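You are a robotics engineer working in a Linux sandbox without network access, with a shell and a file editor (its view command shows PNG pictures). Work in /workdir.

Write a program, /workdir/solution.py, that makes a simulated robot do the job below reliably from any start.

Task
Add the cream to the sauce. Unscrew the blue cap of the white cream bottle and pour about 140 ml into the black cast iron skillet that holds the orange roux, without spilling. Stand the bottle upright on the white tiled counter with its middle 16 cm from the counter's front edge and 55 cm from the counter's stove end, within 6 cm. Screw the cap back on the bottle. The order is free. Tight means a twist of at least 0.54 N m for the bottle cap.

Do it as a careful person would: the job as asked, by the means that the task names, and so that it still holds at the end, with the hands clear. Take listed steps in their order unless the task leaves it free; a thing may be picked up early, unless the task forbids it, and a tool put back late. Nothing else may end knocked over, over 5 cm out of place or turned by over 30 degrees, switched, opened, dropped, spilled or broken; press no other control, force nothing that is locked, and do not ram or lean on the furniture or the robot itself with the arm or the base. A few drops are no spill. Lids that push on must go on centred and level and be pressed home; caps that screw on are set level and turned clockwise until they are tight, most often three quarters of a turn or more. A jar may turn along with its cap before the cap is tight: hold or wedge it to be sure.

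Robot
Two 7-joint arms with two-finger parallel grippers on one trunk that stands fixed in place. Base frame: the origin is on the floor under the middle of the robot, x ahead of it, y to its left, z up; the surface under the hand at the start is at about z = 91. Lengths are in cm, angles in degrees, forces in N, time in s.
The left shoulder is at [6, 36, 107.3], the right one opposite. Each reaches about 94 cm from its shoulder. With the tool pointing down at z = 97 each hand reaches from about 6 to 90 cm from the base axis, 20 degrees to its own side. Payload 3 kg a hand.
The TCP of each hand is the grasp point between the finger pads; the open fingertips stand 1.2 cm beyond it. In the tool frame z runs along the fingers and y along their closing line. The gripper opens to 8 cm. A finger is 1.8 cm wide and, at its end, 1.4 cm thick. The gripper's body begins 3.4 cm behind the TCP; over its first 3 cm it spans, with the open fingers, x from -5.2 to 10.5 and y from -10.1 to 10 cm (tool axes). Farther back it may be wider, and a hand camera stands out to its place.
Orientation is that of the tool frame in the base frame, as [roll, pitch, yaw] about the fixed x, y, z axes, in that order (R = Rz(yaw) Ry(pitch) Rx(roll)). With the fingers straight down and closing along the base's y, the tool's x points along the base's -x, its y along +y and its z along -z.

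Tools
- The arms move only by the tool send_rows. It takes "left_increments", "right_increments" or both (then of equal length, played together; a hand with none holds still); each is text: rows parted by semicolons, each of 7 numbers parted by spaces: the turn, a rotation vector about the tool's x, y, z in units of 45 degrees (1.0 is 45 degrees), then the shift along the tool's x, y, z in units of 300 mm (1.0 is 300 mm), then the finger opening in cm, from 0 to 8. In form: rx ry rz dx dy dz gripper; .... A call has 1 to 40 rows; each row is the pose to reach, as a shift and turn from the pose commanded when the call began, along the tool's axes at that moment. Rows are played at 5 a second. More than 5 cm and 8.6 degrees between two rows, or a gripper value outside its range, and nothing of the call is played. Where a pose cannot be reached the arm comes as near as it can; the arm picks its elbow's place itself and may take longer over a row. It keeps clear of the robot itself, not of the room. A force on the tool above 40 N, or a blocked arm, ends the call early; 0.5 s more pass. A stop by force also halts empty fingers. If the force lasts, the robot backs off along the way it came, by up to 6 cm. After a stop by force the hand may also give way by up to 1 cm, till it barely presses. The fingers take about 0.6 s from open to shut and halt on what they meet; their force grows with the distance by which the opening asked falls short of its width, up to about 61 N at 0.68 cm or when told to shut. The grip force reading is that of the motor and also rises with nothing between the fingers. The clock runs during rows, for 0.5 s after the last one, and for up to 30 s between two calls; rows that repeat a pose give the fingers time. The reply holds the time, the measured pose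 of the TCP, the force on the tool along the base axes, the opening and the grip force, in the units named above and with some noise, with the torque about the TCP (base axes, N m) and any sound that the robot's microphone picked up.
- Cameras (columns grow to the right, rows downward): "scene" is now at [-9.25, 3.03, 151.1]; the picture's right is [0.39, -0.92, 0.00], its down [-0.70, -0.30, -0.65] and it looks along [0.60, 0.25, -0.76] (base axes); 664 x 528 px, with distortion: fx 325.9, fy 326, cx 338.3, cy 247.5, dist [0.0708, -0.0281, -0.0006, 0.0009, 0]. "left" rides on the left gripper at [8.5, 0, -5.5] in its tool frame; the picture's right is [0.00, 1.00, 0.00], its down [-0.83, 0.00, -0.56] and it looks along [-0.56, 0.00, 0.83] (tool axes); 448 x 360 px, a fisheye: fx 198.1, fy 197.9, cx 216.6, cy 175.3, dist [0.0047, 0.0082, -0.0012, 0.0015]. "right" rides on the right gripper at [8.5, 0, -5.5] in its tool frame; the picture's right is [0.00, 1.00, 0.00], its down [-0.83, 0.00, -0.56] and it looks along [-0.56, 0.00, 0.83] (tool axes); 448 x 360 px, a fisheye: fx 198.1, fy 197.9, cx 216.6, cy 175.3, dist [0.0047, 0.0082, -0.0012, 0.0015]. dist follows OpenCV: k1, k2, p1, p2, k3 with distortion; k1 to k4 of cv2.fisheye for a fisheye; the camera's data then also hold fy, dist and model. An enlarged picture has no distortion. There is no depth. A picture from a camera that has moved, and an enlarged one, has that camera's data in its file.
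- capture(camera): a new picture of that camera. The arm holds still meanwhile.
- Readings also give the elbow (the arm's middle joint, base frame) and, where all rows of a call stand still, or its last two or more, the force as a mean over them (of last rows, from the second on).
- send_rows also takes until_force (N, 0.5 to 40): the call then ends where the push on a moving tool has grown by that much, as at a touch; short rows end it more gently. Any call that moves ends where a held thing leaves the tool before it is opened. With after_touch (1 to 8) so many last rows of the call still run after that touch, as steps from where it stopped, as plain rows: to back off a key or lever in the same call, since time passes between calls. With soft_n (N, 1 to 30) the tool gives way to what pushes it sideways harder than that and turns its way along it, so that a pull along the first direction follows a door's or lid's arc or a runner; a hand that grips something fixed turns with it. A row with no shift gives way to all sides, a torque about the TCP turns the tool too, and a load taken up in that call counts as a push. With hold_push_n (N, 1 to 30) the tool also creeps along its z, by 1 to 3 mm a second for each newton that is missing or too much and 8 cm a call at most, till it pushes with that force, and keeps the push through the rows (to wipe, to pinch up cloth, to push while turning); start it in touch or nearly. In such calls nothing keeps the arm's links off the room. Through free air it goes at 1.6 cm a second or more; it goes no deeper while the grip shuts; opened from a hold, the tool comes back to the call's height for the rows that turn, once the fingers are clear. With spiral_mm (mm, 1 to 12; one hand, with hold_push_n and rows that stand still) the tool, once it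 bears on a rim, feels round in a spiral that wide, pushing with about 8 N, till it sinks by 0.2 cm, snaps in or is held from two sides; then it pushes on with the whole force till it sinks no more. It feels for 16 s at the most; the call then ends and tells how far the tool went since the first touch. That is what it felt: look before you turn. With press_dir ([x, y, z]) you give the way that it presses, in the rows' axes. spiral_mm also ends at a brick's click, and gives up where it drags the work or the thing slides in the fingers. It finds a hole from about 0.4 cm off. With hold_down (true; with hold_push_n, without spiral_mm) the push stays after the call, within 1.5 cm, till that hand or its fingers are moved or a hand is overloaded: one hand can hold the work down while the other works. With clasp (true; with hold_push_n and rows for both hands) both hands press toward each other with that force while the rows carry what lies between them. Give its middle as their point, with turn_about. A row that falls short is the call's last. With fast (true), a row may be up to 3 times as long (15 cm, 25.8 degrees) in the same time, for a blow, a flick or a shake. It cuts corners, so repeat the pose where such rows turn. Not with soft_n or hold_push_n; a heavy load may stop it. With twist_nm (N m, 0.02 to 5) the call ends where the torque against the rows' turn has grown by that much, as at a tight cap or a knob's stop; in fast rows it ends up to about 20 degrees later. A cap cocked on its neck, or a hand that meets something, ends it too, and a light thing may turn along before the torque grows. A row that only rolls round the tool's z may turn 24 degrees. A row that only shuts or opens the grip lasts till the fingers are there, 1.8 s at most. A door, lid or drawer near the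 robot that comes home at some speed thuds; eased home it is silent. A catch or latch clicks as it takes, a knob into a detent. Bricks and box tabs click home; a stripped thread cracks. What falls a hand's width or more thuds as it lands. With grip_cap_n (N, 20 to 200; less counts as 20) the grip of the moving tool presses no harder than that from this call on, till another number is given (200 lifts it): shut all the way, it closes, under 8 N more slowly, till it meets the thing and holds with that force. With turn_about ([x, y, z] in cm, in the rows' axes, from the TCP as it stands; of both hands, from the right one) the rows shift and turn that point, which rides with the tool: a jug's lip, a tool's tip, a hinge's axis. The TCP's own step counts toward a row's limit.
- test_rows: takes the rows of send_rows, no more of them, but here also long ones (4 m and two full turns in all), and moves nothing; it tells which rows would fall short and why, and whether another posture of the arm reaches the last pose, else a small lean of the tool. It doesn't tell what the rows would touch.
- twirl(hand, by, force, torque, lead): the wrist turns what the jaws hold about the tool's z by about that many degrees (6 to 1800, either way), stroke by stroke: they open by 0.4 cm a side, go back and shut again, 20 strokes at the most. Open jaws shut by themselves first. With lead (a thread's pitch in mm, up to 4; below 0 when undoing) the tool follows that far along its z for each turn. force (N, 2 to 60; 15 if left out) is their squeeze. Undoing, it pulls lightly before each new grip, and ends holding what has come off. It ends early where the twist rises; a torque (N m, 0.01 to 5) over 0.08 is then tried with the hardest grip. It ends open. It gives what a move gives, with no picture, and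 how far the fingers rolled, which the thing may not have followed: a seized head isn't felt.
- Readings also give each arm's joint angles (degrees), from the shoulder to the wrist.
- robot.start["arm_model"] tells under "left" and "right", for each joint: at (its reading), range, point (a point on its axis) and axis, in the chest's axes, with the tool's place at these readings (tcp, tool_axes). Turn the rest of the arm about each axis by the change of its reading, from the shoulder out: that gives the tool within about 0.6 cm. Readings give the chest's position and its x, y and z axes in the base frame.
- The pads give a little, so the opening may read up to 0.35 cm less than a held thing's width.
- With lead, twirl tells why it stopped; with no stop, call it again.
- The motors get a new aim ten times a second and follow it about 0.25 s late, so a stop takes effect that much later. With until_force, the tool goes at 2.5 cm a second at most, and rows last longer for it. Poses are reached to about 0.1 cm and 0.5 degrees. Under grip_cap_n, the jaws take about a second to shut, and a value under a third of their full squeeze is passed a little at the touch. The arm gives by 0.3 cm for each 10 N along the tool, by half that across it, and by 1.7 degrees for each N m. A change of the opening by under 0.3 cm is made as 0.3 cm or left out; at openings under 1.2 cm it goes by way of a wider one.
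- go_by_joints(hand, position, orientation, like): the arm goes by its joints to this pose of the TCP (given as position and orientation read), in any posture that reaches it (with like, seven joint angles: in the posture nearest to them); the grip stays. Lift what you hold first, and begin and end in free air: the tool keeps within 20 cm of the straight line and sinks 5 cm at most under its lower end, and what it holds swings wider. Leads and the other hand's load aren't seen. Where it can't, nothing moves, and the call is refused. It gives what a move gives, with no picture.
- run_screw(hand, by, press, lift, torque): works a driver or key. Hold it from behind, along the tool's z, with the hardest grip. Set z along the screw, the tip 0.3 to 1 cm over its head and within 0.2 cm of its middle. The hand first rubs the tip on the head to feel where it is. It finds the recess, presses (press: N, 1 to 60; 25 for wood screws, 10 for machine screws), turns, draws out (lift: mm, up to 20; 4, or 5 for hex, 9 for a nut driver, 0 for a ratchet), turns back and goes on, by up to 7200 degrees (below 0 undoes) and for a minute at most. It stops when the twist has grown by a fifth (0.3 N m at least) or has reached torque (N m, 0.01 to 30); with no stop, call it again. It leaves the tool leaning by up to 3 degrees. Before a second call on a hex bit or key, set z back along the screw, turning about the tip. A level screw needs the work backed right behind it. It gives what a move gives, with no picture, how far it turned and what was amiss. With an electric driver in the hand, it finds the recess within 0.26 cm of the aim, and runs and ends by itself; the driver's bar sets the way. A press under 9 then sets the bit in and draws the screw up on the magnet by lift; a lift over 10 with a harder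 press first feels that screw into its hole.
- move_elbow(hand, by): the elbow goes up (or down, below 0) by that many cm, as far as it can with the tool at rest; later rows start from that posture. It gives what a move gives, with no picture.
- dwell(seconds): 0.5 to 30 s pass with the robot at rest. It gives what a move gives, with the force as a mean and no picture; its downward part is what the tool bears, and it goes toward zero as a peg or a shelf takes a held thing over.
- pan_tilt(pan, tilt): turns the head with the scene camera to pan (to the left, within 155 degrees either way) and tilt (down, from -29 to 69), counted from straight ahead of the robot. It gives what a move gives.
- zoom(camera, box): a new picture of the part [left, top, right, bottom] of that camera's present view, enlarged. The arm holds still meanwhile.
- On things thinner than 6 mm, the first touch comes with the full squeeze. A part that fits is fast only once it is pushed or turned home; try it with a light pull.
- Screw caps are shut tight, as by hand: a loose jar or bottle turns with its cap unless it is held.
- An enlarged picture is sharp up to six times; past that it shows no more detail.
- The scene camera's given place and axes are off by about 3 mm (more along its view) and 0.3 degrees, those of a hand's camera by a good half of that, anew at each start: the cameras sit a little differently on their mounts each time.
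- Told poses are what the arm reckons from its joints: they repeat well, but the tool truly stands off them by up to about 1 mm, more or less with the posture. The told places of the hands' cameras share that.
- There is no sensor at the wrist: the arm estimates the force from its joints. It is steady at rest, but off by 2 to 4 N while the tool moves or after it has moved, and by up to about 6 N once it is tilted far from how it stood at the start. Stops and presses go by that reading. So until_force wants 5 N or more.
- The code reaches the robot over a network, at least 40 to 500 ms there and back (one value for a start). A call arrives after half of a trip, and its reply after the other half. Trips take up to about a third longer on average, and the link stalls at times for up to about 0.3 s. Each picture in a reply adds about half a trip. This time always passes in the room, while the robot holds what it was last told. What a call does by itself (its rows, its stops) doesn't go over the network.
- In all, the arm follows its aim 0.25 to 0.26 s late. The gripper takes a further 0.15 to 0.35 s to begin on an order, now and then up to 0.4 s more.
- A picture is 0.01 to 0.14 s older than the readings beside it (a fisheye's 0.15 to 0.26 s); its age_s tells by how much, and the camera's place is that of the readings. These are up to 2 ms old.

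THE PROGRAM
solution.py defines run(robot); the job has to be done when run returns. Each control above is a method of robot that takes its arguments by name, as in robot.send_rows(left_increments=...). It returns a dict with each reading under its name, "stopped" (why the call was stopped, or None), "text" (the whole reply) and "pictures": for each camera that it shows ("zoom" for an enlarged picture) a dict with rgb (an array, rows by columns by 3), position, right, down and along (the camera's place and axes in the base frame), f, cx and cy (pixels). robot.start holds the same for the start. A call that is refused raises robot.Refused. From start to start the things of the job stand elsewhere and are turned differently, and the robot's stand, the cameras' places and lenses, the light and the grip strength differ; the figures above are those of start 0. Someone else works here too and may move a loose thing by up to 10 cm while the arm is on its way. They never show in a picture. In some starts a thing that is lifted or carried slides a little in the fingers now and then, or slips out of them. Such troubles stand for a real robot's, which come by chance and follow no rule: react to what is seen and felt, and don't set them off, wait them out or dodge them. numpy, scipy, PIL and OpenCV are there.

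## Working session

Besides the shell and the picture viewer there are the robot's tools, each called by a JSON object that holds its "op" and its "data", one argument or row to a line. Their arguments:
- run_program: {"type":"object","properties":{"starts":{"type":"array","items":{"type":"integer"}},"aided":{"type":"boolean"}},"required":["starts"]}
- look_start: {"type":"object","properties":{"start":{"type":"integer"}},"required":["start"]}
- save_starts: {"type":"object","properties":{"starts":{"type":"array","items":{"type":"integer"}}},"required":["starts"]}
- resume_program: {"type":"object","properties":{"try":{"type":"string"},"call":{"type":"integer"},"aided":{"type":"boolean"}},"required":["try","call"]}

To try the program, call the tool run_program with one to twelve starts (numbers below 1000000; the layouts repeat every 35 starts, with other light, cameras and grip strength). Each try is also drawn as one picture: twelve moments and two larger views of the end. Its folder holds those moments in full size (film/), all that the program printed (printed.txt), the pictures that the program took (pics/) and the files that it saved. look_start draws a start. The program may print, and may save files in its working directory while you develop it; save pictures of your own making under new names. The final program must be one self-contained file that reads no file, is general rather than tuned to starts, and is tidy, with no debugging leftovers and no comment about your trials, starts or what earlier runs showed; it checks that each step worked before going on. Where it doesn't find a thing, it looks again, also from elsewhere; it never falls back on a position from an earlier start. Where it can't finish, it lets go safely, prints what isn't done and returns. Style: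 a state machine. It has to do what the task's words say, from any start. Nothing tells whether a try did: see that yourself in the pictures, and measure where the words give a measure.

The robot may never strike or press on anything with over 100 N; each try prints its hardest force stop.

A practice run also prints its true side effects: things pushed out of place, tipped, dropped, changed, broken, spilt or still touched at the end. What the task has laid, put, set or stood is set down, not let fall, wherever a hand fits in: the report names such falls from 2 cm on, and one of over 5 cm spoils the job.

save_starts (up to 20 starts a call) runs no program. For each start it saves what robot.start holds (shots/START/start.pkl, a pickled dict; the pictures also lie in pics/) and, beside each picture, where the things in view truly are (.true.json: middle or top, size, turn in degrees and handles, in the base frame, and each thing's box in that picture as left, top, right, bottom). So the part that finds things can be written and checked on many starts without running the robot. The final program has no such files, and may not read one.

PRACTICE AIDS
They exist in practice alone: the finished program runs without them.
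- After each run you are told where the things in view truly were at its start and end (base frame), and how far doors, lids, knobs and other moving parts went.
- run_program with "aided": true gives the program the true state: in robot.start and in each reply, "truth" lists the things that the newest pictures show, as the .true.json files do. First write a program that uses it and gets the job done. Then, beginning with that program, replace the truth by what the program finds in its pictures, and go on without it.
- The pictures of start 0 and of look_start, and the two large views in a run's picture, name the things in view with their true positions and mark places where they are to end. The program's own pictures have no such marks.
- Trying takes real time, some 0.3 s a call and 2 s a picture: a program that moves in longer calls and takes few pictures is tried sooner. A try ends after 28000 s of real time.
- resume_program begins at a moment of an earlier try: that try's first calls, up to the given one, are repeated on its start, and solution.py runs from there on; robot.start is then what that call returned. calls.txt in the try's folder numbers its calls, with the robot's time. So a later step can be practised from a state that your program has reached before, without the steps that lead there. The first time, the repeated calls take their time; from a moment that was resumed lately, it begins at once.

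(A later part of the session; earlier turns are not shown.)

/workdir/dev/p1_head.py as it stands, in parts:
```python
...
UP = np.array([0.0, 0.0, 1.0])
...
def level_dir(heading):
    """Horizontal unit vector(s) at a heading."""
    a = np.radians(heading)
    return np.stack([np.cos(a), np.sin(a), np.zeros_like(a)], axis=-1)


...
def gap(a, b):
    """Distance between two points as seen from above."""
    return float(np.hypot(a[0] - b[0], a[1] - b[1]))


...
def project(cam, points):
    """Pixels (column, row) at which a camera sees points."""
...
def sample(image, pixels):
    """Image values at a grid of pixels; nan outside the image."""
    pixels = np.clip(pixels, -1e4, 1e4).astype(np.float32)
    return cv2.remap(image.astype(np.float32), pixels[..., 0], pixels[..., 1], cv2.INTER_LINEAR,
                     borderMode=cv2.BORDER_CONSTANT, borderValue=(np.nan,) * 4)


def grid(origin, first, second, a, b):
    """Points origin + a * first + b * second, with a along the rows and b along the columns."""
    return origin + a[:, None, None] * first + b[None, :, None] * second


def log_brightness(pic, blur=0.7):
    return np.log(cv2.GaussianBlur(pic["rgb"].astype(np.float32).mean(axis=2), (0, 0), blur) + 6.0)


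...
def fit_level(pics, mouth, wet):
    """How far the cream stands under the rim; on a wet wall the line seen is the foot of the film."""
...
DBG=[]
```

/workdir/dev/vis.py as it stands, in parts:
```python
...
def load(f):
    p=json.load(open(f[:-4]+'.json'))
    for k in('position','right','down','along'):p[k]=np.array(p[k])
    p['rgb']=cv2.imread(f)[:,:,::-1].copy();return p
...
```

{"op": "run_program", "data": {
  "starts": [4,10,11,12,13,14,15,16,17,18],
  "aided": true
}}

```text
start 4: the program ran to its end; ended at 196 s after 71 calls; force stops 0; side effects: spilled 129 ml or g; something was spilt; picture: runs/019_start4/film.png
truly, at the start (base frame, cm): crema bottle middle [92.6, -7.9, 101.2], turned -86.0 degrees; cast iron skillet middle [33.9, 9.3, 93.5], turned 92.0 degrees; front counter top [35.0, -47.0, 91.0], turned -90.0 degrees; prep bowl middle [55.9, -28.5, 93.2], turned -90.0 degrees; prep bowl middle [55.5, -44.2, 93.2], turned -60.0 degrees; garlic clove middle [54.4, -43.8, 91.9], turned -120.0 degrees; garlic clove middle [56.5, -43.4, 91.9], turned 120.0 degrees; garlic clove middle [55.7, -45.4, 91.9], turned 0.0 degrees; pasta bowl middle [71.4, -35.3, 94.5], turned -90.0 degrees; pasta bowl middle [71.4, -35.3, 93.3], turned -90.0 degrees; shrimp piece middle [68.1, -13.1, 93.6], turned -61.0 degrees; sausage slice middle [64.5, 7.7, 93.5], turned -23.0 degrees; shrimp piece middle [68.6, -10.7, 94.5], turned -121.0 degrees; shrimp piece middle [67.4, -10.8, 93.5], turned -102.0 degrees; shrimp piece middle [70.2, -13.8, 93.6], turned -115.0 degrees; shrimp piece middle [70.9, -12.6, 94.4], turned -104.0 degrees
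truly, at the end (base frame, cm): crema bottle middle [38.5, -20.4, 100.0], turned -20.0 degrees; cast iron skillet middle [33.9, 9.3, 93.5], turned 92.0 degrees; front counter top [35.0, -47.0, 91.0], turned -90.0 degrees; bottle cap middle [38.5, -20.4, 108.7], turned 75.0 degrees; prep bowl middle [55.9, -28.5, 93.2], turned -90.0 degrees; prep bowl middle [55.5, -44.2, 93.2], turned -60.0 degrees; garlic clove middle [55.7, -45.4, 91.9], turned 0.0 degrees; garlic clove middle [56.5, -43.4, 91.9], turned 120.0 degrees; burner grate middle [43.0, 51.5, 90.9], turned -90.0 degrees; prep bowl middle [57.0, -60.5, 93.2], turned -20.0 degrees; pasta bowl middle [71.4, -35.3, 94.5], turned -90.0 degrees; pasta bowl middle [71.4, -35.3, 93.3], turned -90.0 degrees; cooker dial middle [66.8, -57.4, 97.7], turned to 0.0 degrees (shut 0.0, open 120.0); stove oven dial middle [26.2, 43.5, 83.3], turned to 0.0 degrees (shut 0.0, open 260.0); shrimp piece middle [68.1, -13.1, 93.6], turned -61.0 degrees; shrimp piece middle [67.4, -10.8, 93.5], turned -102.0 degrees
truly, parts that move: stove oven dial turns from 0 (shut) to 260 (open) degrees: 0 at the start, 0 to 0 on the way, 0 at the end; top drawer slides from 0 (shut) to 475 (open) mm: 0 at the start, 0 to 0 on the way, 0 at the end; cooker dial turns from 0 (shut) to 120 (open) degrees: 0 at the start, 0 to 0 on the way, 0 at the end
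Poured about 160 ml.

start 10: the program ran to its end; ended at 198 s after 62 calls; force stops 0; side effects: spilled 137 ml or g; something was spilt; picture: runs/019_start10/film.png
truly, at the start (base frame, cm): crema bottle middle [92.6, -2.9, 101.2], turned -86.0 degrees; cast iron skillet middle [32.5, 18.1, 93.5], turned 86.0 degrees; front counter top [35.0, -42.0, 91.0], turned -90.0 degrees; prep bowl middle [55.9, -23.5, 93.2], turned -90.0 degrees; sausage slice middle [69.8, 16.2, 94.7], turned -47.0 degrees; sausage slice middle [64.5, 12.7, 93.5], turned -23.0 degrees; sausage slice middle [67.9, 14.9, 94.1], turned -156.0 degrees; sausage slice middle [67.6, 18.6, 93.4], turned 111.0 degrees; sausage slice middle [67.2, 14.5, 93.4], turned 44.0 degrees; sausage slice middle [69.1, 22.1, 93.4], turned -173.0 degrees; sausage half slice middle [66.1, 10.6, 93.4], turned 100.0 degrees; sausage slice middle [71.5, 19.2, 94.1], turned 70.0 degrees; sausage slice middle [70.2, 13.1, 94.2], turned -64.0 degrees; sausage slice middle [68.8, 10.3, 94.1], turned 3.0 degrees; prep bowl middle [55.5, -39.2, 93.2], turned -60.0 degrees; sausage slice middle [72.7, 13.9, 94.9], turned -114.0 degrees
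truly, at the end (base frame, cm): crema bottle middle [38.2, -14.7, 100.0], turned -13.0 degrees; cast iron skillet middle [32.5, 18.1, 93.5], turned 86.0 degrees; front counter top [35.0, -42.0, 91.0], turned -90.0 degrees; bottle cap middle [38.2, -14.7, 108.7], turned 73.0 degrees; prep bowl middle [55.9, -23.5, 93.2], turned -90.0 degrees; prep bowl middle [55.5, -39.2, 93.2], turned -60.0 degrees; garlic clove middle [56.5, -38.4, 91.9], turned 120.0 degrees; garlic clove middle [55.7, -40.4, 91.9], turned 0.0 degrees; pasta bowl middle [71.4, -30.3, 94.5], turned -90.0 degrees; prep bowl middle [57.0, -55.5, 93.2], turned -20.0 degrees; burner grate middle [43.0, 56.5, 90.9], turned -90.0 degrees; pasta bowl middle [71.4, -30.3, 93.3], turned -90.0 degrees; cooker dial middle [66.8, -52.4, 97.7], turned to 0.0 degrees (shut 0.0, open 120.0); shrimp piece middle [68.1, -8.1, 93.6], turned -61.0 degrees; shrimp piece middle [67.4, -5.8, 93.5], turned -102.0 degrees; stove oven dial middle [26.2, 48.5, 83.3], turned to 0.0 degrees (shut 0.0, open 260.0)
truly, parts that move: stove oven dial turns from 0 (shut) to 260 (open) degrees: 0 at the start, 0 to 0 on the way, 0 at the end; cooker dial turns from 0 (shut) to 120 (open) degrees: 0 at the start, 0 to 0 on the way, 0 at the end
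Poured about 164 ml.

start 11: the program ran to its end; ended at 175 s after 66 calls; force stops 0; side effects: spilled 139 ml or g; something was spilt; picture: runs/019_start11/film.png
truly, at the start (base frame, cm): crema bottle middle [92.6, -2.9, 101.2], turned -86.0 degrees; cast iron skillet middle [33.4, 19.0, 93.5], turned 88.0 degrees; front counter top [35.0, -42.0, 91.0], turned -90.0 degrees; prep bowl middle [55.9, -23.5, 93.2], turned -90.0 degrees; prep bowl middle [55.5, -39.2, 93.2], turned -60.0 degrees; garlic clove middle [54.3, -38.8, 91.9], turned -120.0 degrees; garlic clove middle [56.4, -38.4, 91.9], turned 120.0 degrees; garlic clove middle [55.7, -40.4, 91.9], turned 0.0 degrees; pasta bowl middle [71.4, -30.3, 94.5], turned -90.0 degrees; sausage slice middle [64.5, 12.6, 93.5], turned -23.0 degrees; pasta bowl middle [71.4, -30.3, 93.3], turned -90.0 degrees; sausage slice middle [67.9, 14.9, 94.1], turned -156.0 degrees; sausage slice middle [67.6, 18.6, 93.4], turned 111.0 degrees; sausage slice middle [69.8, 16.1, 94.7], turned -47.0 degrees; sausage slice middle [67.2, 14.5, 93.4], turned 44.0 degrees; sausage slice middle [69.1, 22.1, 93.4], turned -173.0 degrees
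truly, at the end (base frame, cm): crema bottle middle [37.6, -15.6, 100.0], turned -19.0 degrees; cast iron skillet middle [33.4, 19.0, 93.5], turned 88.0 degrees; front counter top [35.0, -42.0, 91.0], turned -90.0 degrees; bottle cap middle [37.6, -15.6, 108.7], turned 73.0 degrees; prep bowl middle [55.9, -23.5, 93.2], turned -90.0 degrees; prep bowl middle [55.5, -39.2, 93.2], turned -60.0 degrees; garlic clove middle [55.7, -40.4, 91.9], turned 0.0 degrees; garlic clove middle [56.4, -38.4, 91.9], turned 120.0 degrees; prep bowl middle [57.0, -55.5, 93.2], turned -20.0 degrees; burner grate middle [43.0, 56.5, 90.9], turned -90.0 degrees; pasta bowl middle [71.4, -30.3, 94.5], turned -90.0 degrees; pasta bowl middle [71.4, -30.3, 93.3], turned -90.0 degrees; cooker dial middle [66.8, -52.4, 97.7], turned to 0.0 degrees (shut 0.0, open 120.0); stove oven dial middle [26.2, 48.5, 83.3], turned to 0.0 degrees (shut 0.0, open 260.0); shrimp piece middle [68.1, -8.1, 93.6], turned -61.0 degrees; shrimp piece middle [67.4, -5.9, 93.5], turned -102.0 degrees
truly, parts that move: cooker dial turns from 0 (shut) to 120 (open) degrees: 0 at the start, 0 to 0 on the way, 0 at the end; stove oven dial turns from 0 (shut) to 260 (open) degrees: 0 at the start, 0 to 0 on the way, 0 at the end
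Poured about 154 ml.

start 12: the program ran to its end; ended at 187 s after 62 calls; force stops 0; side effects: spilled 138 ml or g; something was spilt; picture: runs/019_start12/film.png
truly, at the start (base frame, cm): crema bottle middle [92.6, -2.9, 101.2], turned -86.0 degrees; cast iron skillet middle [32.8, 12.6, 93.5], turned -88.0 degrees; front counter top [35.0, -42.0, 91.0], turned -90.0 degrees; prep bowl middle [55.9, -23.5, 93.2], turned -90.0 degrees; prep bowl middle [55.5, -39.2, 93.2], turned -60.0 degrees; garlic clove middle [54.4, -38.8, 91.9], turned -120.0 degrees; garlic clove middle [56.5, -38.4, 91.9], turned 120.0 degrees; garlic clove middle [55.7, -40.4, 91.9], turned 0.0 degrees; shrimp piece middle [68.1, -8.1, 93.6], turned -61.0 degrees; pasta bowl middle [71.4, -30.3, 94.5], turned -90.0 degrees; shrimp piece middle [68.6, -5.7, 94.5], turned -121.0 degrees; shrimp piece middle [67.4, -5.8, 93.5], turned -102.0 degrees; shrimp piece middle [70.2, -8.8, 93.6], turned -115.0 degrees; shrimp piece middle [70.9, -7.6, 94.4], turned -104.0 degrees; pasta bowl middle [71.4, -30.3, 93.3], turned -90.0 degrees; shrimp piece middle [69.6, -3.2, 94.4], turned -173.0 degrees
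truly, at the end (base frame, cm): crema bottle middle [37.8, -15.7, 100.0], turned -20.0 degrees; cast iron skillet middle [32.8, 12.6, 93.5], turned -88.0 degrees; front counter top [35.0, -42.0, 91.0], turned -90.0 degrees; bottle cap middle [37.8, -15.7, 108.7], turned 70.0 degrees; prep bowl middle [55.9, -23.5, 93.2], turned -90.0 degrees; garlic clove middle [54.4, -38.8, 91.9], turned -120.0 degrees; prep bowl middle [55.5, -39.2, 93.2], turned -60.0 degrees; garlic clove middle [55.7, -40.4, 91.9], turned 0.0 degrees; garlic clove middle [56.5, -38.4, 91.9], turned 120.0 degrees; burner grate middle [43.0, 56.5, 90.9], turned -90.0 degrees; prep bowl middle [57.0, -55.5, 93.2], turned -20.0 degrees; pasta bowl middle [71.4, -30.3, 94.5], turned -90.0 degrees; pasta bowl middle [71.4, -30.3, 93.3], turned -90.0 degrees; cooker dial middle [66.8, -52.4, 97.7], turned to 0.0 degrees (shut 0.0, open 120.0); stove oven dial middle [26.2, 48.5, 83.3], turned to 0.0 degrees (shut 0.0, open 260.0); shrimp piece middle [68.1, -8.1, 93.6], turned -61.0 degrees
truly, parts that move: stove oven dial turns from 0 (shut) to 260 (open) degrees: 0 at the start, 0 to 0 on the way, 0 at the end; cooker dial turns from 0 (shut) to 120 (open) degrees: 0 at the start, 0 to 0 on the way, 0 at the end
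Poured about 149 ml.

start 13: the program ran to its end; ended at 215 s after 75 calls; force stops 0; side effects: spilled 140 ml or g; something was spilt; picture: runs/019_start13/film.png
truly, at the start (base frame, cm): crema bottle middle [92.6, -7.9, 101.2], turned -86.0 degrees; cast iron skillet middle [34.6, 15.9, 93.5], turned 96.0 degrees; front counter top [35.0, -47.0, 91.0], turned -90.0 degrees; prep bowl middle [55.9, -28.5, 93.2], turned -90.0 degrees; prep bowl middle [55.5, -44.2, 93.2], turned -60.0 degrees; garlic clove middle [54.4, -43.8, 91.9], turned -120.0 degrees; garlic clove middle [56.5, -43.4, 91.9], turned 120.0 degrees; garlic clove middle [55.7, -45.4, 91.9], turned 0.0 degrees; sausage slice middle [64.5, 7.7, 93.5], turned -23.0 degrees; sausage slice middle [67.9, 9.9, 94.1], turned -156.0 degrees; sausage slice middle [69.8, 11.2, 94.7], turned -47.0 degrees; pasta bowl middle [71.4, -35.3, 94.5], turned -90.0 degrees; sausage slice middle [67.2, 9.5, 93.4], turned 44.0 degrees; sausage slice middle [67.6, 13.6, 93.4], turned 111.0 degrees; sausage half slice middle [66.1, 5.6, 93.4], turned 100.0 degrees; sausage slice middle [68.8, 5.3, 94.1], turned 3.0 degrees
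truly, at the end (base frame, cm): crema bottle middle [37.7, -20.7, 100.0], turned -16.0 degrees; cast iron skillet middle [34.6, 15.9, 93.5], turned 96.0 degrees; front counter top [35.0, -47.0, 91.0], turned -90.0 degrees; bottle cap middle [37.7, -20.7, 108.7], turned 78.0 degrees; prep bowl middle [55.9, -28.5, 93.2], turned -90.0 degrees; prep bowl middle [55.5, -44.2, 93.2], turned -60.0 degrees; garlic clove middle [55.7, -45.4, 91.9], turned 0.0 degrees; garlic clove middle [56.5, -43.4, 91.9], turned 120.0 degrees; burner grate middle [43.0, 51.5, 90.9], turned -90.0 degrees; prep bowl middle [57.0, -60.5, 93.2], turned -20.0 degrees; pasta bowl middle [71.4, -35.3, 94.5], turned -90.0 degrees; pasta bowl middle [71.4, -35.3, 93.3], turned -90.0 degrees; cooker dial middle [66.8, -57.4, 97.7], turned to 0.0 degrees (shut 0.0, open 120.0); stove oven dial middle [26.2, 43.5, 83.3], turned to 0.0 degrees (shut 0.0, open 260.0); shrimp piece middle [68.1, -13.1, 93.6], turned -61.0 degrees; shrimp piece middle [67.4, -10.8, 93.5], turned -102.0 degrees
truly, parts that move: stove oven dial turns from 0 (shut) to 260 (open) degrees: 0 at the start, 0 to 0 on the way, 0 at the end; cooker dial turns from 0 (shut) to 120 (open) degrees: 0 at the start, 0 to 0 on the way, 0 at the end
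Poured about 140 ml.

start 14: the program ran to its end; ended at 173 s after 62 calls; force stops 0; side effects: spilled 126 ml or g; something was spilt; picture: runs/019_start14/film.png
truly, at the start (base frame, cm): crema bottle middle [92.6, -2.9, 101.2], turned -86.0 degrees; cast iron skillet middle [34.2, 21.7, 93.5], turned 96.0 degrees; front counter top [35.0, -42.0, 91.0], turned -90.0 degrees; prep bowl middle [55.9, -23.5, 93.2], turned -90.0 degrees; prep bowl middle [55.5, -39.2, 93.2], turned -60.0 degrees; garlic clove middle [54.4, -38.8, 91.9], turned -120.0 degrees; garlic clove middle [56.5, -38.4, 91.9], turned 120.0 degrees; garlic clove middle [55.7, -40.4, 91.9], turned 0.0 degrees; pasta bowl middle [71.4, -30.3, 94.5], turned -90.0 degrees; pasta bowl middle [71.4, -30.3, 93.3], turned -90.0 degrees; shrimp piece middle [68.1, -8.1, 93.6], turned -61.0 degrees; shrimp piece middle [68.6, -5.7, 94.5], turned -121.0 degrees; shrimp piece middle [70.2, -8.8, 93.6], turned -115.0 degrees; sausage slice middle [64.5, 12.7, 93.5], turned -23.0 degrees; sausage slice middle [67.9, 14.9, 94.1], turned -156.0 degrees; shrimp piece middle [67.4, -5.8, 93.5], turned -102.0 degrees
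truly, at the end (base frame, cm): crema bottle middle [38.6, -15.2, 100.0], turned -17.0 degrees; cast iron skillet middle [34.2, 21.7, 93.5], turned 96.0 degrees; front counter top [35.0, -42.0, 91.0], turned -90.0 degrees; bottle cap middle [38.6, -15.2, 108.7], turned 71.0 degrees; prep bowl middle [55.9, -23.5, 93.2], turned -90.0 degrees; prep bowl middle [55.5, -39.2, 93.2], turned -60.0 degrees; garlic clove middle [56.5, -38.4, 91.9], turned 120.0 degrees; garlic clove middle [55.7, -40.4, 91.9], turned 0.0 degrees; pasta bowl middle [71.4, -30.3, 94.5], turned -90.0 degrees; prep bowl middle [57.0, -55.5, 93.2], turned -20.0 degrees; pasta bowl middle [71.4, -30.3, 93.3], turned -90.0 degrees; burner grate middle [43.0, 56.5, 90.9], turned -90.0 degrees; cooker dial middle [66.8, -52.4, 97.7], turned to 0.0 degrees (shut 0.0, open 120.0); shrimp piece middle [68.1, -8.1, 93.6], turned -61.0 degrees; shrimp piece middle [67.4, -5.8, 93.5], turned -102.0 degrees; stove oven dial middle [26.2, 48.5, 83.3], turned to 0.0 degrees (shut 0.0, open 260.0)
truly, parts that move: cooker dial turns from 0 (shut) to 120 (open) degrees: 0 at the start, 0 to 0 on the way, 0 at the end; stove oven dial turns from 0 (shut) to 260 (open) degrees: 0 at the start, 0 to 0 on the way, 0 at the end
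Poured about 175 ml.

start 15: the program ran to its end; ended at 193 s after 71 calls; force stops 0; side effects: spilled 137 ml or g; something was spilt; picture: runs/019_start15/film.png
truly, at the start (base frame, cm): crema bottle middle [92.6, -7.9, 101.2], turned -86.0 degrees; cast iron skillet middle [34.7, 15.6, 93.5], turned 98.0 degrees; front counter top [35.0, -47.0, 91.0], turned -90.0 degrees; prep bowl middle [55.9, -28.5, 93.2], turned -90.0 degrees; prep bowl middle [55.5, -44.2, 93.2], turned -60.0 degrees; garlic clove middle [56.5, -43.4, 91.9], turned 120.0 degrees; garlic clove middle [55.7, -45.4, 91.9], turned 0.0 degrees; sausage slice middle [64.5, 7.7, 93.5], turned -23.0 degrees
truly, at the end (base frame, cm): crema bottle middle [37.5, -20.5, 100.0], turned -14.0 degrees; cast iron skillet middle [34.7, 15.6, 93.5], turned 98.0 degrees; front counter top [35.0, -47.0, 91.0], turned -90.0 degrees; bottle cap middle [37.5, -20.5, 108.7], turned 78.0 degrees; prep bowl middle [55.9, -28.5, 93.2], turned -90.0 degrees; prep bowl middle [55.5, -44.2, 93.2], turned -60.0 degrees; garlic clove middle [55.7, -45.4, 91.9], turned 0.0 degrees; garlic clove middle [56.5, -43.4, 91.9], turned 120.0 degrees; burner grate middle [43.0, 51.5, 90.9], turned -90.0 degrees; prep bowl middle [57.0, -60.5, 93.2], turned -20.0 degrees; pasta bowl middle [71.4, -35.3, 94.5], turned -90.0 degrees; pasta bowl middle [71.4, -35.3, 93.3], turned -90.0 degrees; cooker dial middle [66.8, -57.4, 97.7], turned to 0.0 degrees (shut 0.0, open 120.0); stove oven dial middle [26.2, 43.5, 83.3], turned to 0.0 degrees (shut 0.0, open 260.0); shrimp piece middle [68.1, -13.1, 93.6], turned -61.0 degrees; shrimp piece middle [67.4, -10.8, 93.5], turned -102.0 degrees
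truly, parts that move: stove oven dial turns from 0 (shut) to 260 (open) degrees: 0 at the start, 0 to 0 on the way, 0 at the end; cooker dial turns from 0 (shut) to 120 (open) degrees: 0 at the start, 0 to 0 on the way, 0 at the end
Poured about 141 ml.

start 16: the program ran to its end; ended at 202 s after 71 calls; force stops 0; side effects: spilled 129 ml or g; something was spilt; picture: runs/019_start16/film.png
truly, at the start (base frame, cm): crema bottle middle [92.6, -2.9, 101.2], turned -86.0 degrees; cast iron skillet middle [33.2, 13.0, 93.5], turned 95.0 degrees; front counter top [35.0, -42.0, 91.0], turned -90.0 degrees; prep bowl middle [55.9, -23.5, 93.2], turned -90.0 degrees; pasta bowl middle [71.4, -30.3, 94.5], turned -90.0 degrees; prep bowl middle [55.5, -39.2, 93.2], turned -60.0 degrees; sausage slice middle [69.8, 16.2, 94.7], turned -47.0 degrees; sausage slice middle [67.6, 18.6, 93.4], turned 111.0 degrees; pasta bowl middle [71.4, -30.3, 93.3], turned -90.0 degrees; sausage slice middle [67.9, 14.9, 94.1], turned -156.0 degrees; sausage slice middle [69.1, 22.1, 93.4], turned -173.0 degrees; sausage slice middle [64.5, 12.7, 93.5], turned -23.0 degrees; garlic clove middle [56.5, -38.4, 91.9], turned 120.0 degrees; sausage slice middle [67.2, 14.5, 93.4], turned 44.0 degrees; sausage slice middle [71.5, 19.2, 94.1], turned 70.0 degrees; garlic clove middle [54.4, -38.8, 91.9], turned -120.0 degrees
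truly, at the end (base frame, cm): crema bottle middle [38.2, -16.1, 100.0], turned -17.0 degrees; cast iron skillet middle [33.2, 13.0, 93.5], turned 95.0 degrees; front counter top [35.0, -42.0, 91.0], turned -90.0 degrees; bottle cap middle [38.2, -16.1, 108.7], turned 79.0 degrees; prep bowl middle [55.5, -39.2, 93.2], turned -60.0 degrees; prep bowl middle [55.9, -23.5, 93.2], turned -90.0 degrees; garlic clove middle [55.7, -40.4, 91.9], turned 0.0 degrees; garlic clove middle [56.5, -38.4, 91.9], turned 120.0 degrees; prep bowl middle [57.0, -55.5, 93.2], turned -20.0 degrees; pasta bowl middle [71.4, -30.3, 94.5], turned -90.0 degrees; pasta bowl middle [71.4, -30.3, 93.3], turned -90.0 degrees; burner grate middle [43.0, 56.5, 90.9], turned -90.0 degrees; cooker dial middle [66.8, -52.4, 97.7], turned to 0.0 degrees (shut 0.0, open 120.0); shrimp piece middle [68.1, -8.1, 93.6], turned -61.0 degrees; stove oven dial middle [26.2, 48.5, 83.3], turned to 0.0 degrees (shut 0.0, open 260.0); shrimp piece middle [67.4, -5.8, 93.5], turned -102.0 degrees
truly, parts that move: cooker dial turns from 0 (shut) to 120 (open) degrees: 0 at the start, 0 to 0 on the way, 0 at the end; stove oven dial turns from 0 (shut) to 260 (open) degrees: 0 at the start, 0 to 0 on the way, 0 at the end
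Poured about 190 ml.

start 17: the program ran to its end; ended at 186 s after 62 calls; force stops 0; side effects: spilled 140 ml or g; something was spilt; picture: runs/019_start17/film.png
truly, at the start (base frame, cm): crema bottle middle [92.6, -7.9, 101.2], turned -86.0 degrees; cast iron skillet middle [35.4, 6.6, 93.5], turned 89.0 degrees; front counter top [35.0, -47.0, 91.0], turned -90.0 degrees; sausage slice middle [64.5, 7.6, 93.5], turned -23.0 degrees; sausage slice middle [67.9, 9.9, 94.1], turned -156.0 degrees; sausage slice middle [67.6, 13.6, 93.4], turned 111.0 degrees; sausage slice middle [69.8, 11.1, 94.7], turned -47.0 degrees; sausage slice middle [67.2, 9.5, 93.4], turned 44.0 degrees; sausage slice middle [69.1, 17.1, 93.4], turned -173.0 degrees; sausage half slice middle [66.1, 5.6, 93.4], turned 100.0 degrees; sausage slice middle [71.5, 14.1, 94.1], turned 70.0 degrees; sausage slice middle [70.2, 8.1, 94.2], turned -64.0 degrees; sausage slice middle [70.9, 14.5, 93.4], turned -148.0 degrees; sausage slice middle [68.8, 5.3, 94.1], turned 3.0 degrees; sausage slice middle [72.7, 8.8, 94.9], turned -114.0 degrees; sausage slice middle [72.4, 11.0, 94.2], turned 162.0 degrees
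truly, at the end (base frame, cm): crema bottle middle [38.0, -20.8, 100.0], turned -17.0 degrees; cast iron skillet middle [35.4, 6.6, 93.5], turned 89.0 degrees; front counter top [35.0, -47.0, 91.0], turned -90.0 degrees; bottle cap middle [38.0, -20.8, 108.7], turned 75.0 degrees; prep bowl middle [55.9, -28.5, 93.2], turned -90.0 degrees; prep bowl middle [55.5, -44.2, 93.2], turned -60.0 degrees; garlic clove middle [55.7, -45.4, 91.9], turned 0.0 degrees; garlic clove middle [56.4, -43.4, 91.9], turned 120.0 degrees; burner grate middle [43.0, 51.5, 90.9], turned -90.0 degrees; prep bowl middle [57.0, -60.5, 93.2], turned -20.0 degrees; pasta bowl middle [71.4, -35.3, 94.5], turned -90.0 degrees; pasta bowl middle [71.4, -35.3, 93.3], turned -90.0 degrees; cooker dial middle [66.8, -57.4, 97.7], turned to 0.0 degrees (shut 0.0, open 120.0); stove oven dial middle [26.2, 43.5, 83.3], turned to 0.0 degrees (shut 0.0, open 260.0); shrimp piece middle [68.1, -13.1, 93.6], turned -61.0 degrees; shrimp piece middle [67.4, -10.9, 93.5], turned -102.0 degrees
truly, parts that move: stove oven dial turns from 0 (shut) to 260 (open) degrees: 0 at the start, 0 to 0 on the way, 0 at the end; cooker dial turns from 0 (shut) to 120 (open) degrees: 0 at the start, 0 to 0 on the way, 0 at the end
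Poured about 186 ml.

start 18: the program ran to its end; ended at 198 s after 82 calls; force stops 0; side effects: spilled 136 ml or g; something was spilt; picture: runs/019_start18/film.png
truly, at the start (base frame, cm): crema bottle middle [92.6, -2.9, 101.2], turned -86.0 degrees; cast iron skillet middle [32.6, 12.0, 93.5], turned 83.0 degrees; front counter top [35.0, -42.0, 91.0], turned -90.0 degrees; prep bowl middle [55.9, -23.5, 93.2], turned -90.0 degrees; prep bowl middle [55.5, -39.2, 93.2], turned -60.0 degrees; garlic clove middle [54.4, -38.8, 91.9], turned -120.0 degrees; garlic clove middle [56.5, -38.4, 91.9], turned 120.0 degrees; garlic clove middle [55.7, -40.4, 91.9], turned 0.0 degrees; sausage slice middle [64.5, 12.7, 93.5], turned -23.0 degrees; sausage slice middle [67.9, 14.9, 94.1], turned -156.0 degrees; sausage half slice middle [66.1, 10.6, 93.4], turned 100.0 degrees; sausage slice middle [69.8, 16.2, 94.7], turned -47.0 degrees; sausage slice middle [67.2, 14.5, 93.4], turned 44.0 degrees; sausage slice middle [67.6, 18.6, 93.4], turned 111.0 degrees; sausage slice middle [68.8, 10.3, 94.1], turned 3.0 degrees; sausage half slice middle [65.6, 6.2, 93.5], turned -178.0 degrees
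truly, at the end (base frame, cm): crema bottle middle [37.9, -15.5, 100.0], turned -21.0 degrees; cast iron skillet middle [32.6, 12.0, 93.5], turned 83.0 degrees; front counter top [35.0, -42.0, 91.0], turned -90.0 degrees; bottle cap middle [37.9, -15.5, 108.7], turned 17.0 degrees; prep bowl middle [55.9, -23.5, 93.2], turned -90.0 degrees; prep bowl middle [55.5, -39.2, 93.2], turned -60.0 degrees; garlic clove middle [55.7, -40.4, 91.9], turned 0.0 degrees; garlic clove middle [56.5, -38.4, 91.9], turned 120.0 degrees; prep bowl middle [57.0, -55.5, 93.2], turned -20.0 degrees; pasta bowl middle [71.4, -30.3, 94.5], turned -90.0 degrees; burner grate middle [43.0, 56.5, 90.9], turned -90.0 degrees; pasta bowl middle [71.4, -30.3, 93.3], turned -90.0 degrees; cooker dial middle [66.8, -52.4, 97.7], turned to 0.0 degrees (shut 0.0, open 120.0); shrimp piece middle [68.1, -8.1, 93.6], turned -61.0 degrees; stove oven dial middle [26.2, 48.5, 83.3], turned to 0.0 degrees (shut 0.0, open 260.0); shrimp piece middle [67.4, -5.8, 93.5], turned -102.0 degrees
truly, parts that move: cooker dial turns from 0 (shut) to 120 (open) degrees: 0 at the start, 0 to 0 on the way, 0 at the end; stove oven dial turns from 0 (shut) to 260 (open) degrees: 0 at the start, 0 to 0 on the way, 0 at the end
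Poured about 152 ml.
```

```bash
cd /workdir; for d in runs/019*; do echo $d $(grep STATE $d/log.txt | awk '{print $2}' | tail -n +4 | tr '\n' ' ') $(grep -c spiral $d/log.txt) $(grep -o "rolled: [-0-9.]*', 'strokes: [0-9]*" $d/log.txt | tr -d "'a-z:,"); done; awk '/STATE recap/{p=1} p' runs/019_start18/log.txt | grep -v "truth cast" | sed 's/array//g; s/np.float64//g; s/ el \[.*//; s/{.cap.*//' | cut -c1-170 | head -60
```

```text
runs/019_start10 grip_cap carry hold_body uncap gauge proceed pour stand gauge proceed recap tighten withdraw verify 0 -380.0 3 242.0 4
runs/019_start11 grip_cap carry hold_body uncap gauge proceed pour stand gauge proceed recap tighten withdraw verify 0 -380.0 3 242.0 3
runs/019_start12 grip_cap carry hold_body uncap gauge proceed pour stand gauge proceed recap tighten withdraw verify 0 -380.0 3 242.0 4
runs/019_start13 grip_cap carry hold_body uncap gauge proceed pour stand gauge proceed regrip proceed recap tighten withdraw verify 0 -380.0 3 248.0 3
runs/019_start14 grip_cap carry hold_body uncap gauge proceed pour stand gauge proceed recap tighten withdraw verify 0 -380.0 3 248.0 3
runs/019_start15 grip_cap carry hold_body uncap gauge proceed pour stand gauge proceed regrip proceed recap tighten withdraw verify 0 -380.0 3 242.0 3
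runs/019_start16 grip_cap carry hold_body uncap gauge proceed pour stand gauge proceed regrip proceed recap tighten withdraw verify 0 -380.0 3 248.0 3
runs/019_start17 grip_cap carry hold_body uncap gauge proceed pour stand gauge proceed recap tighten withdraw verify 0 -380.0 3 248.0 3
runs/019_start18 grip_cap carry hold_body uncap gauge gauge gauge proceed pour stand gauge proceed recap tighten withdraw verify 0 -380.0 3 242.0 4
runs/019_start4 grip_cap carry hold_body uncap gauge proceed pour stand gauge proceed regrip proceed recap tighten withdraw verify 0 -380.0 3 243.0 3
STATE recap 05:17:12 t 145.8 
  #70 send_rows t=147.5 wall=4 {}
       left [43.85, -14.26, 113.65] z [-0. -0. -1.] F [0.6, 0.3, -0.9] T [0.1, -0.13, -0.23] w 4.67 26.7 q [26 14 30 92 -7 75 68]
  #71 zoom t=None wall=4 {'camera': 'left', 'box': [144, 47, 288, 163]}
       truth crema bottle [37.9, -15.4, 100.1] yaw -21.0 tilt 0
       truth bottle cap [43.9, -14.3, 113.2] yaw -70.0 tilt 1
     fit_mouth -> [ 37.73 -15.33 109.1 ] []
  #72 zoom t=None wall=4 {'camera': 'left', 'box': [123, 181, 308, 330]}
       truth crema bottle [37.9, -15.4, 100.1] yaw -21.0 tilt 0
       truth bottle cap [43.9, -14.2, 113.2] yaw -70.0 tilt 1
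     fit_cap -> (([ 43.65, -14.23, 113.27]), ([0.03, 0.03, 1.  ])) [81]
  #73 send_rows t=149.9 wall=5 {}
       left [37.91, -15.36, 111.26] z [ 0.01 -0.   -1.  ] F [1.4, -0.9, 0.6] T [0.09, -0.06, -0.01] w 4.67 26.8 q [ 28  10  32 102  -6  70  72]
  #74 send_rows t=152.8 wall=8 {'until_force': 6}
       left [37.89, -15.35, 109.41] z [-0.    0.01 -1.  ] F [1.0, -0.4, -1.2] T [0.3, 0.02, -0.2] w 4.67 26.7 q [ 28  11  32 103  -6  68  72]
       !! ["stopped in row 12 (left hand): the force on the tool changed by as much as was asked; the commanded pose now lies on the row's line, as far along as the tool 
STATE tighten 05:17:38 t 152.8 
  #75 twirl t=180.5 wall=68 {'hand': 'left', 'by': 720, 'force': 18, 'torque': 0.9, 'lead': 3.0}
       left [37.97, -15.35, 109.13] z [-0.01 -0.01 -1.  ] F [1.9, -0.7, -1.2] T [0.09, -0.01, -0.26] w 7.09 0.1 q [  12   14   51  104  -11   68 -142]
       right [37.98, -15.78, 97.53] z [-0.17  0.99 -0.  ] F [-3.6, 0.0, -5.7] T [0.36, 0.07, -0.33] w 7.35 67.3 q [  8   4 -10 154  80  95  21]
       !! ['fingers rolled: 242.0', 'strokes: 4', 'stopped: the twist at the wrist rose to the torque asked for']
  #76 send_rows t=182.0 wall=7 {}
       left [37.97, -15.36, 109.12] z [-0.01 -0.01 -1.  ] F [1.8, -0.7, -1.2] T [0.09, 0.01, -0.26] w 6.02 0.0 q [  12   14   51  104  -11   68 -142]
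  #77 send_rows t=189.0 wall=12 {}
       left [37.96, -15.37, 112.61] z [-0.  0. -1.] F [3.1, 0.6, 1.0] T [0.09, 0.24, -0.16] w 6.02 0.1 q [ 29   9  31 100  -5  72  71]
STATE withdraw 05:19:05 t 189.0 
  #78 send_rows t=192.7 wall=6 {}
       left [37.82, 36.03, 118.9] z [ 0.  0. -1.] F [2.5, 0.5, 1.0] T [0.08, -0.01, -0.18] w 6.02 0.1 q [ 10 -45  -7 141  -5  84  16]
  #79 send_rows t=193.9 wall=5 {}
       right [37.98, -15.77, 97.53] z [-0.17  0.99 -0.  ] F [-4.2, 0.5, -3.8] T [0.4, 0.08, -0.42] w 8.0 0.1 q [  8   4 -10 154  80  95  21]
  #80 send_rows t=196.4 wall=4 {}
       right [39.36, -23.65, 97.53] z [-0.17  0.99 -0.  ] F [-5.7, 1.2, -2.9] T [0.35, 0.07, -0.48] w 8.0 0.0 q [  1   7 -16 150  68 101  21]
STATE verify 05:19:21 t 196.4 
  #81 send_rows t=198.4 wall=2 {}
       right [40.49, -30.16, 110.62] z [-0.17  0.98  0.  ] F [-5.7, 0.4, -4.1] T [0.51, 0.06, -0.53] w 8.0 0.1 q [ -4  -8 -21 145  62 111  39]
  #82 zoom t=None wall=9 {'camera': 'right', 'box': [167, 110, 264, 187]}
       truth crema bottle [37.9, -15.5, 100.0] yaw -21.0 tilt 0
       truth bottle cap [37.9, -15.5, 108.7] yaw 17.0 tilt 0
     fit_cap -> (([ 38.04, -15.47, 108.94]), ([0.01, 0.  , 1.  ])) [84]
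```

```bash
cd /workdir/dev && cat > t20.py <<'E'
from p1_head import *
import pickle,glob,sys,re
np.set_printoptions(precision=2,suppress=True,linewidth=200)
TR={4:129,10:137,11:139,12:138,13:140,14:126,15:137,16:129,17:140,18:136}
ims=[]
for s,tr in TR.items():
    d=f'../runs/019_start{s}'
    Z=[pickle.load(open(f,'rb')) for f in sorted(glob.glob(d+'/z_*.pkl'))]
    Z=[z for z in Z if z['who'][0]=='look_into_bottle' and gap(z['pic']['position'],z['point'])<.4]
    out=[]
    for z in Z:
        m=z['point'];pic=z['pic'];h=pic['position'][2]-m[2];DBG.clear()
        f=fit_level([pic],m,0);out.append(f"{h:.1f}:{DBG[0][0][2]:.2f}({DBG[0][1]}/{DBG[0][2]})" if DBG else 'none')
        if h<4.2:
            a=np.arange(-.42,.42,.0027)
            v=sample(log_brightness(pic,.6),project(pic,grid(pic['position']-UP,level_dir(10.),level_dir(100.),a,a)))
            c=v[80:-80,80:-80];lo,hi=np.nanpercentile(c,1),np.nanpercentile(c,99)+.25
            ims.append(np.clip((np.nan_to_num(v)-lo)/(hi-lo)*255,0,255))
    print(s,tr,re.findall(r"'tilt': ([\d.]+), 'brim",open(d+'/log.txt').read())[-1],*out)
cv2.imwrite('/tmp/m.png',np.hstack([np.vstack(ims[i:i+4]) for i in range(0,20,4)]).astype(np.uint8))
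E
python3 t20.py
```

```text
4 129 83.37 3.7:7.41(90/154) 4.8:7.93(116/128) 3.7:11.65(107/129) 4.8:11.66(102/124)
10 137 87.49 3.7:9.38(89/114) 4.8:9.41(101/101) 3.7:13.78(99/121) 4.9:13.99(91/101)
11 139 86.07 3.8:7.69(54/121) 4.8:8.70(99/118) 3.7:12.84(94/102) 4.8:12.67(98/110)
12 138 86.35 3.8:8.84(96/104) 4.8:8.80(101/107) 3.8:12.86(95/103) 4.8:12.76(102/106)
13 140 88.06 3.7:9.65(115/140) 4.8:9.66(162/166) 3.8:14.27(88/138) 4.8:14.36(86/88)
14 126 90.18 3.7:10.61(97/132) 4.9:10.58(126/131) 3.7:15.32(84/90) 4.8:15.51(86/90)
15 137 86.52 3.8:8.92(106/126) 4.7:8.94(123/130) 3.7:12.74(95/109) 4.9:12.78(109/116)
16 129 89.89 3.7:10.48(106/141) 4.9:10.50(107/110) 3.7:15.55(79/86) 4.9:15.51(82/86)
17 140 88.94 3.8:10.05(122/146) 4.8:10.08(159/167) 3.7:15.00(89/91) 4.8:15.11(83/88)
18 136 86.95 3.7:7.63(42/116) 4.8:9.13(101/127) 3.7:7.73(42/125) 4.8:9.10(98/130) 3.7:9.13(76/101) 4.8:9.13(100/123) 3.7:13.22(89/110) 4.9:13.47(91/102)
```

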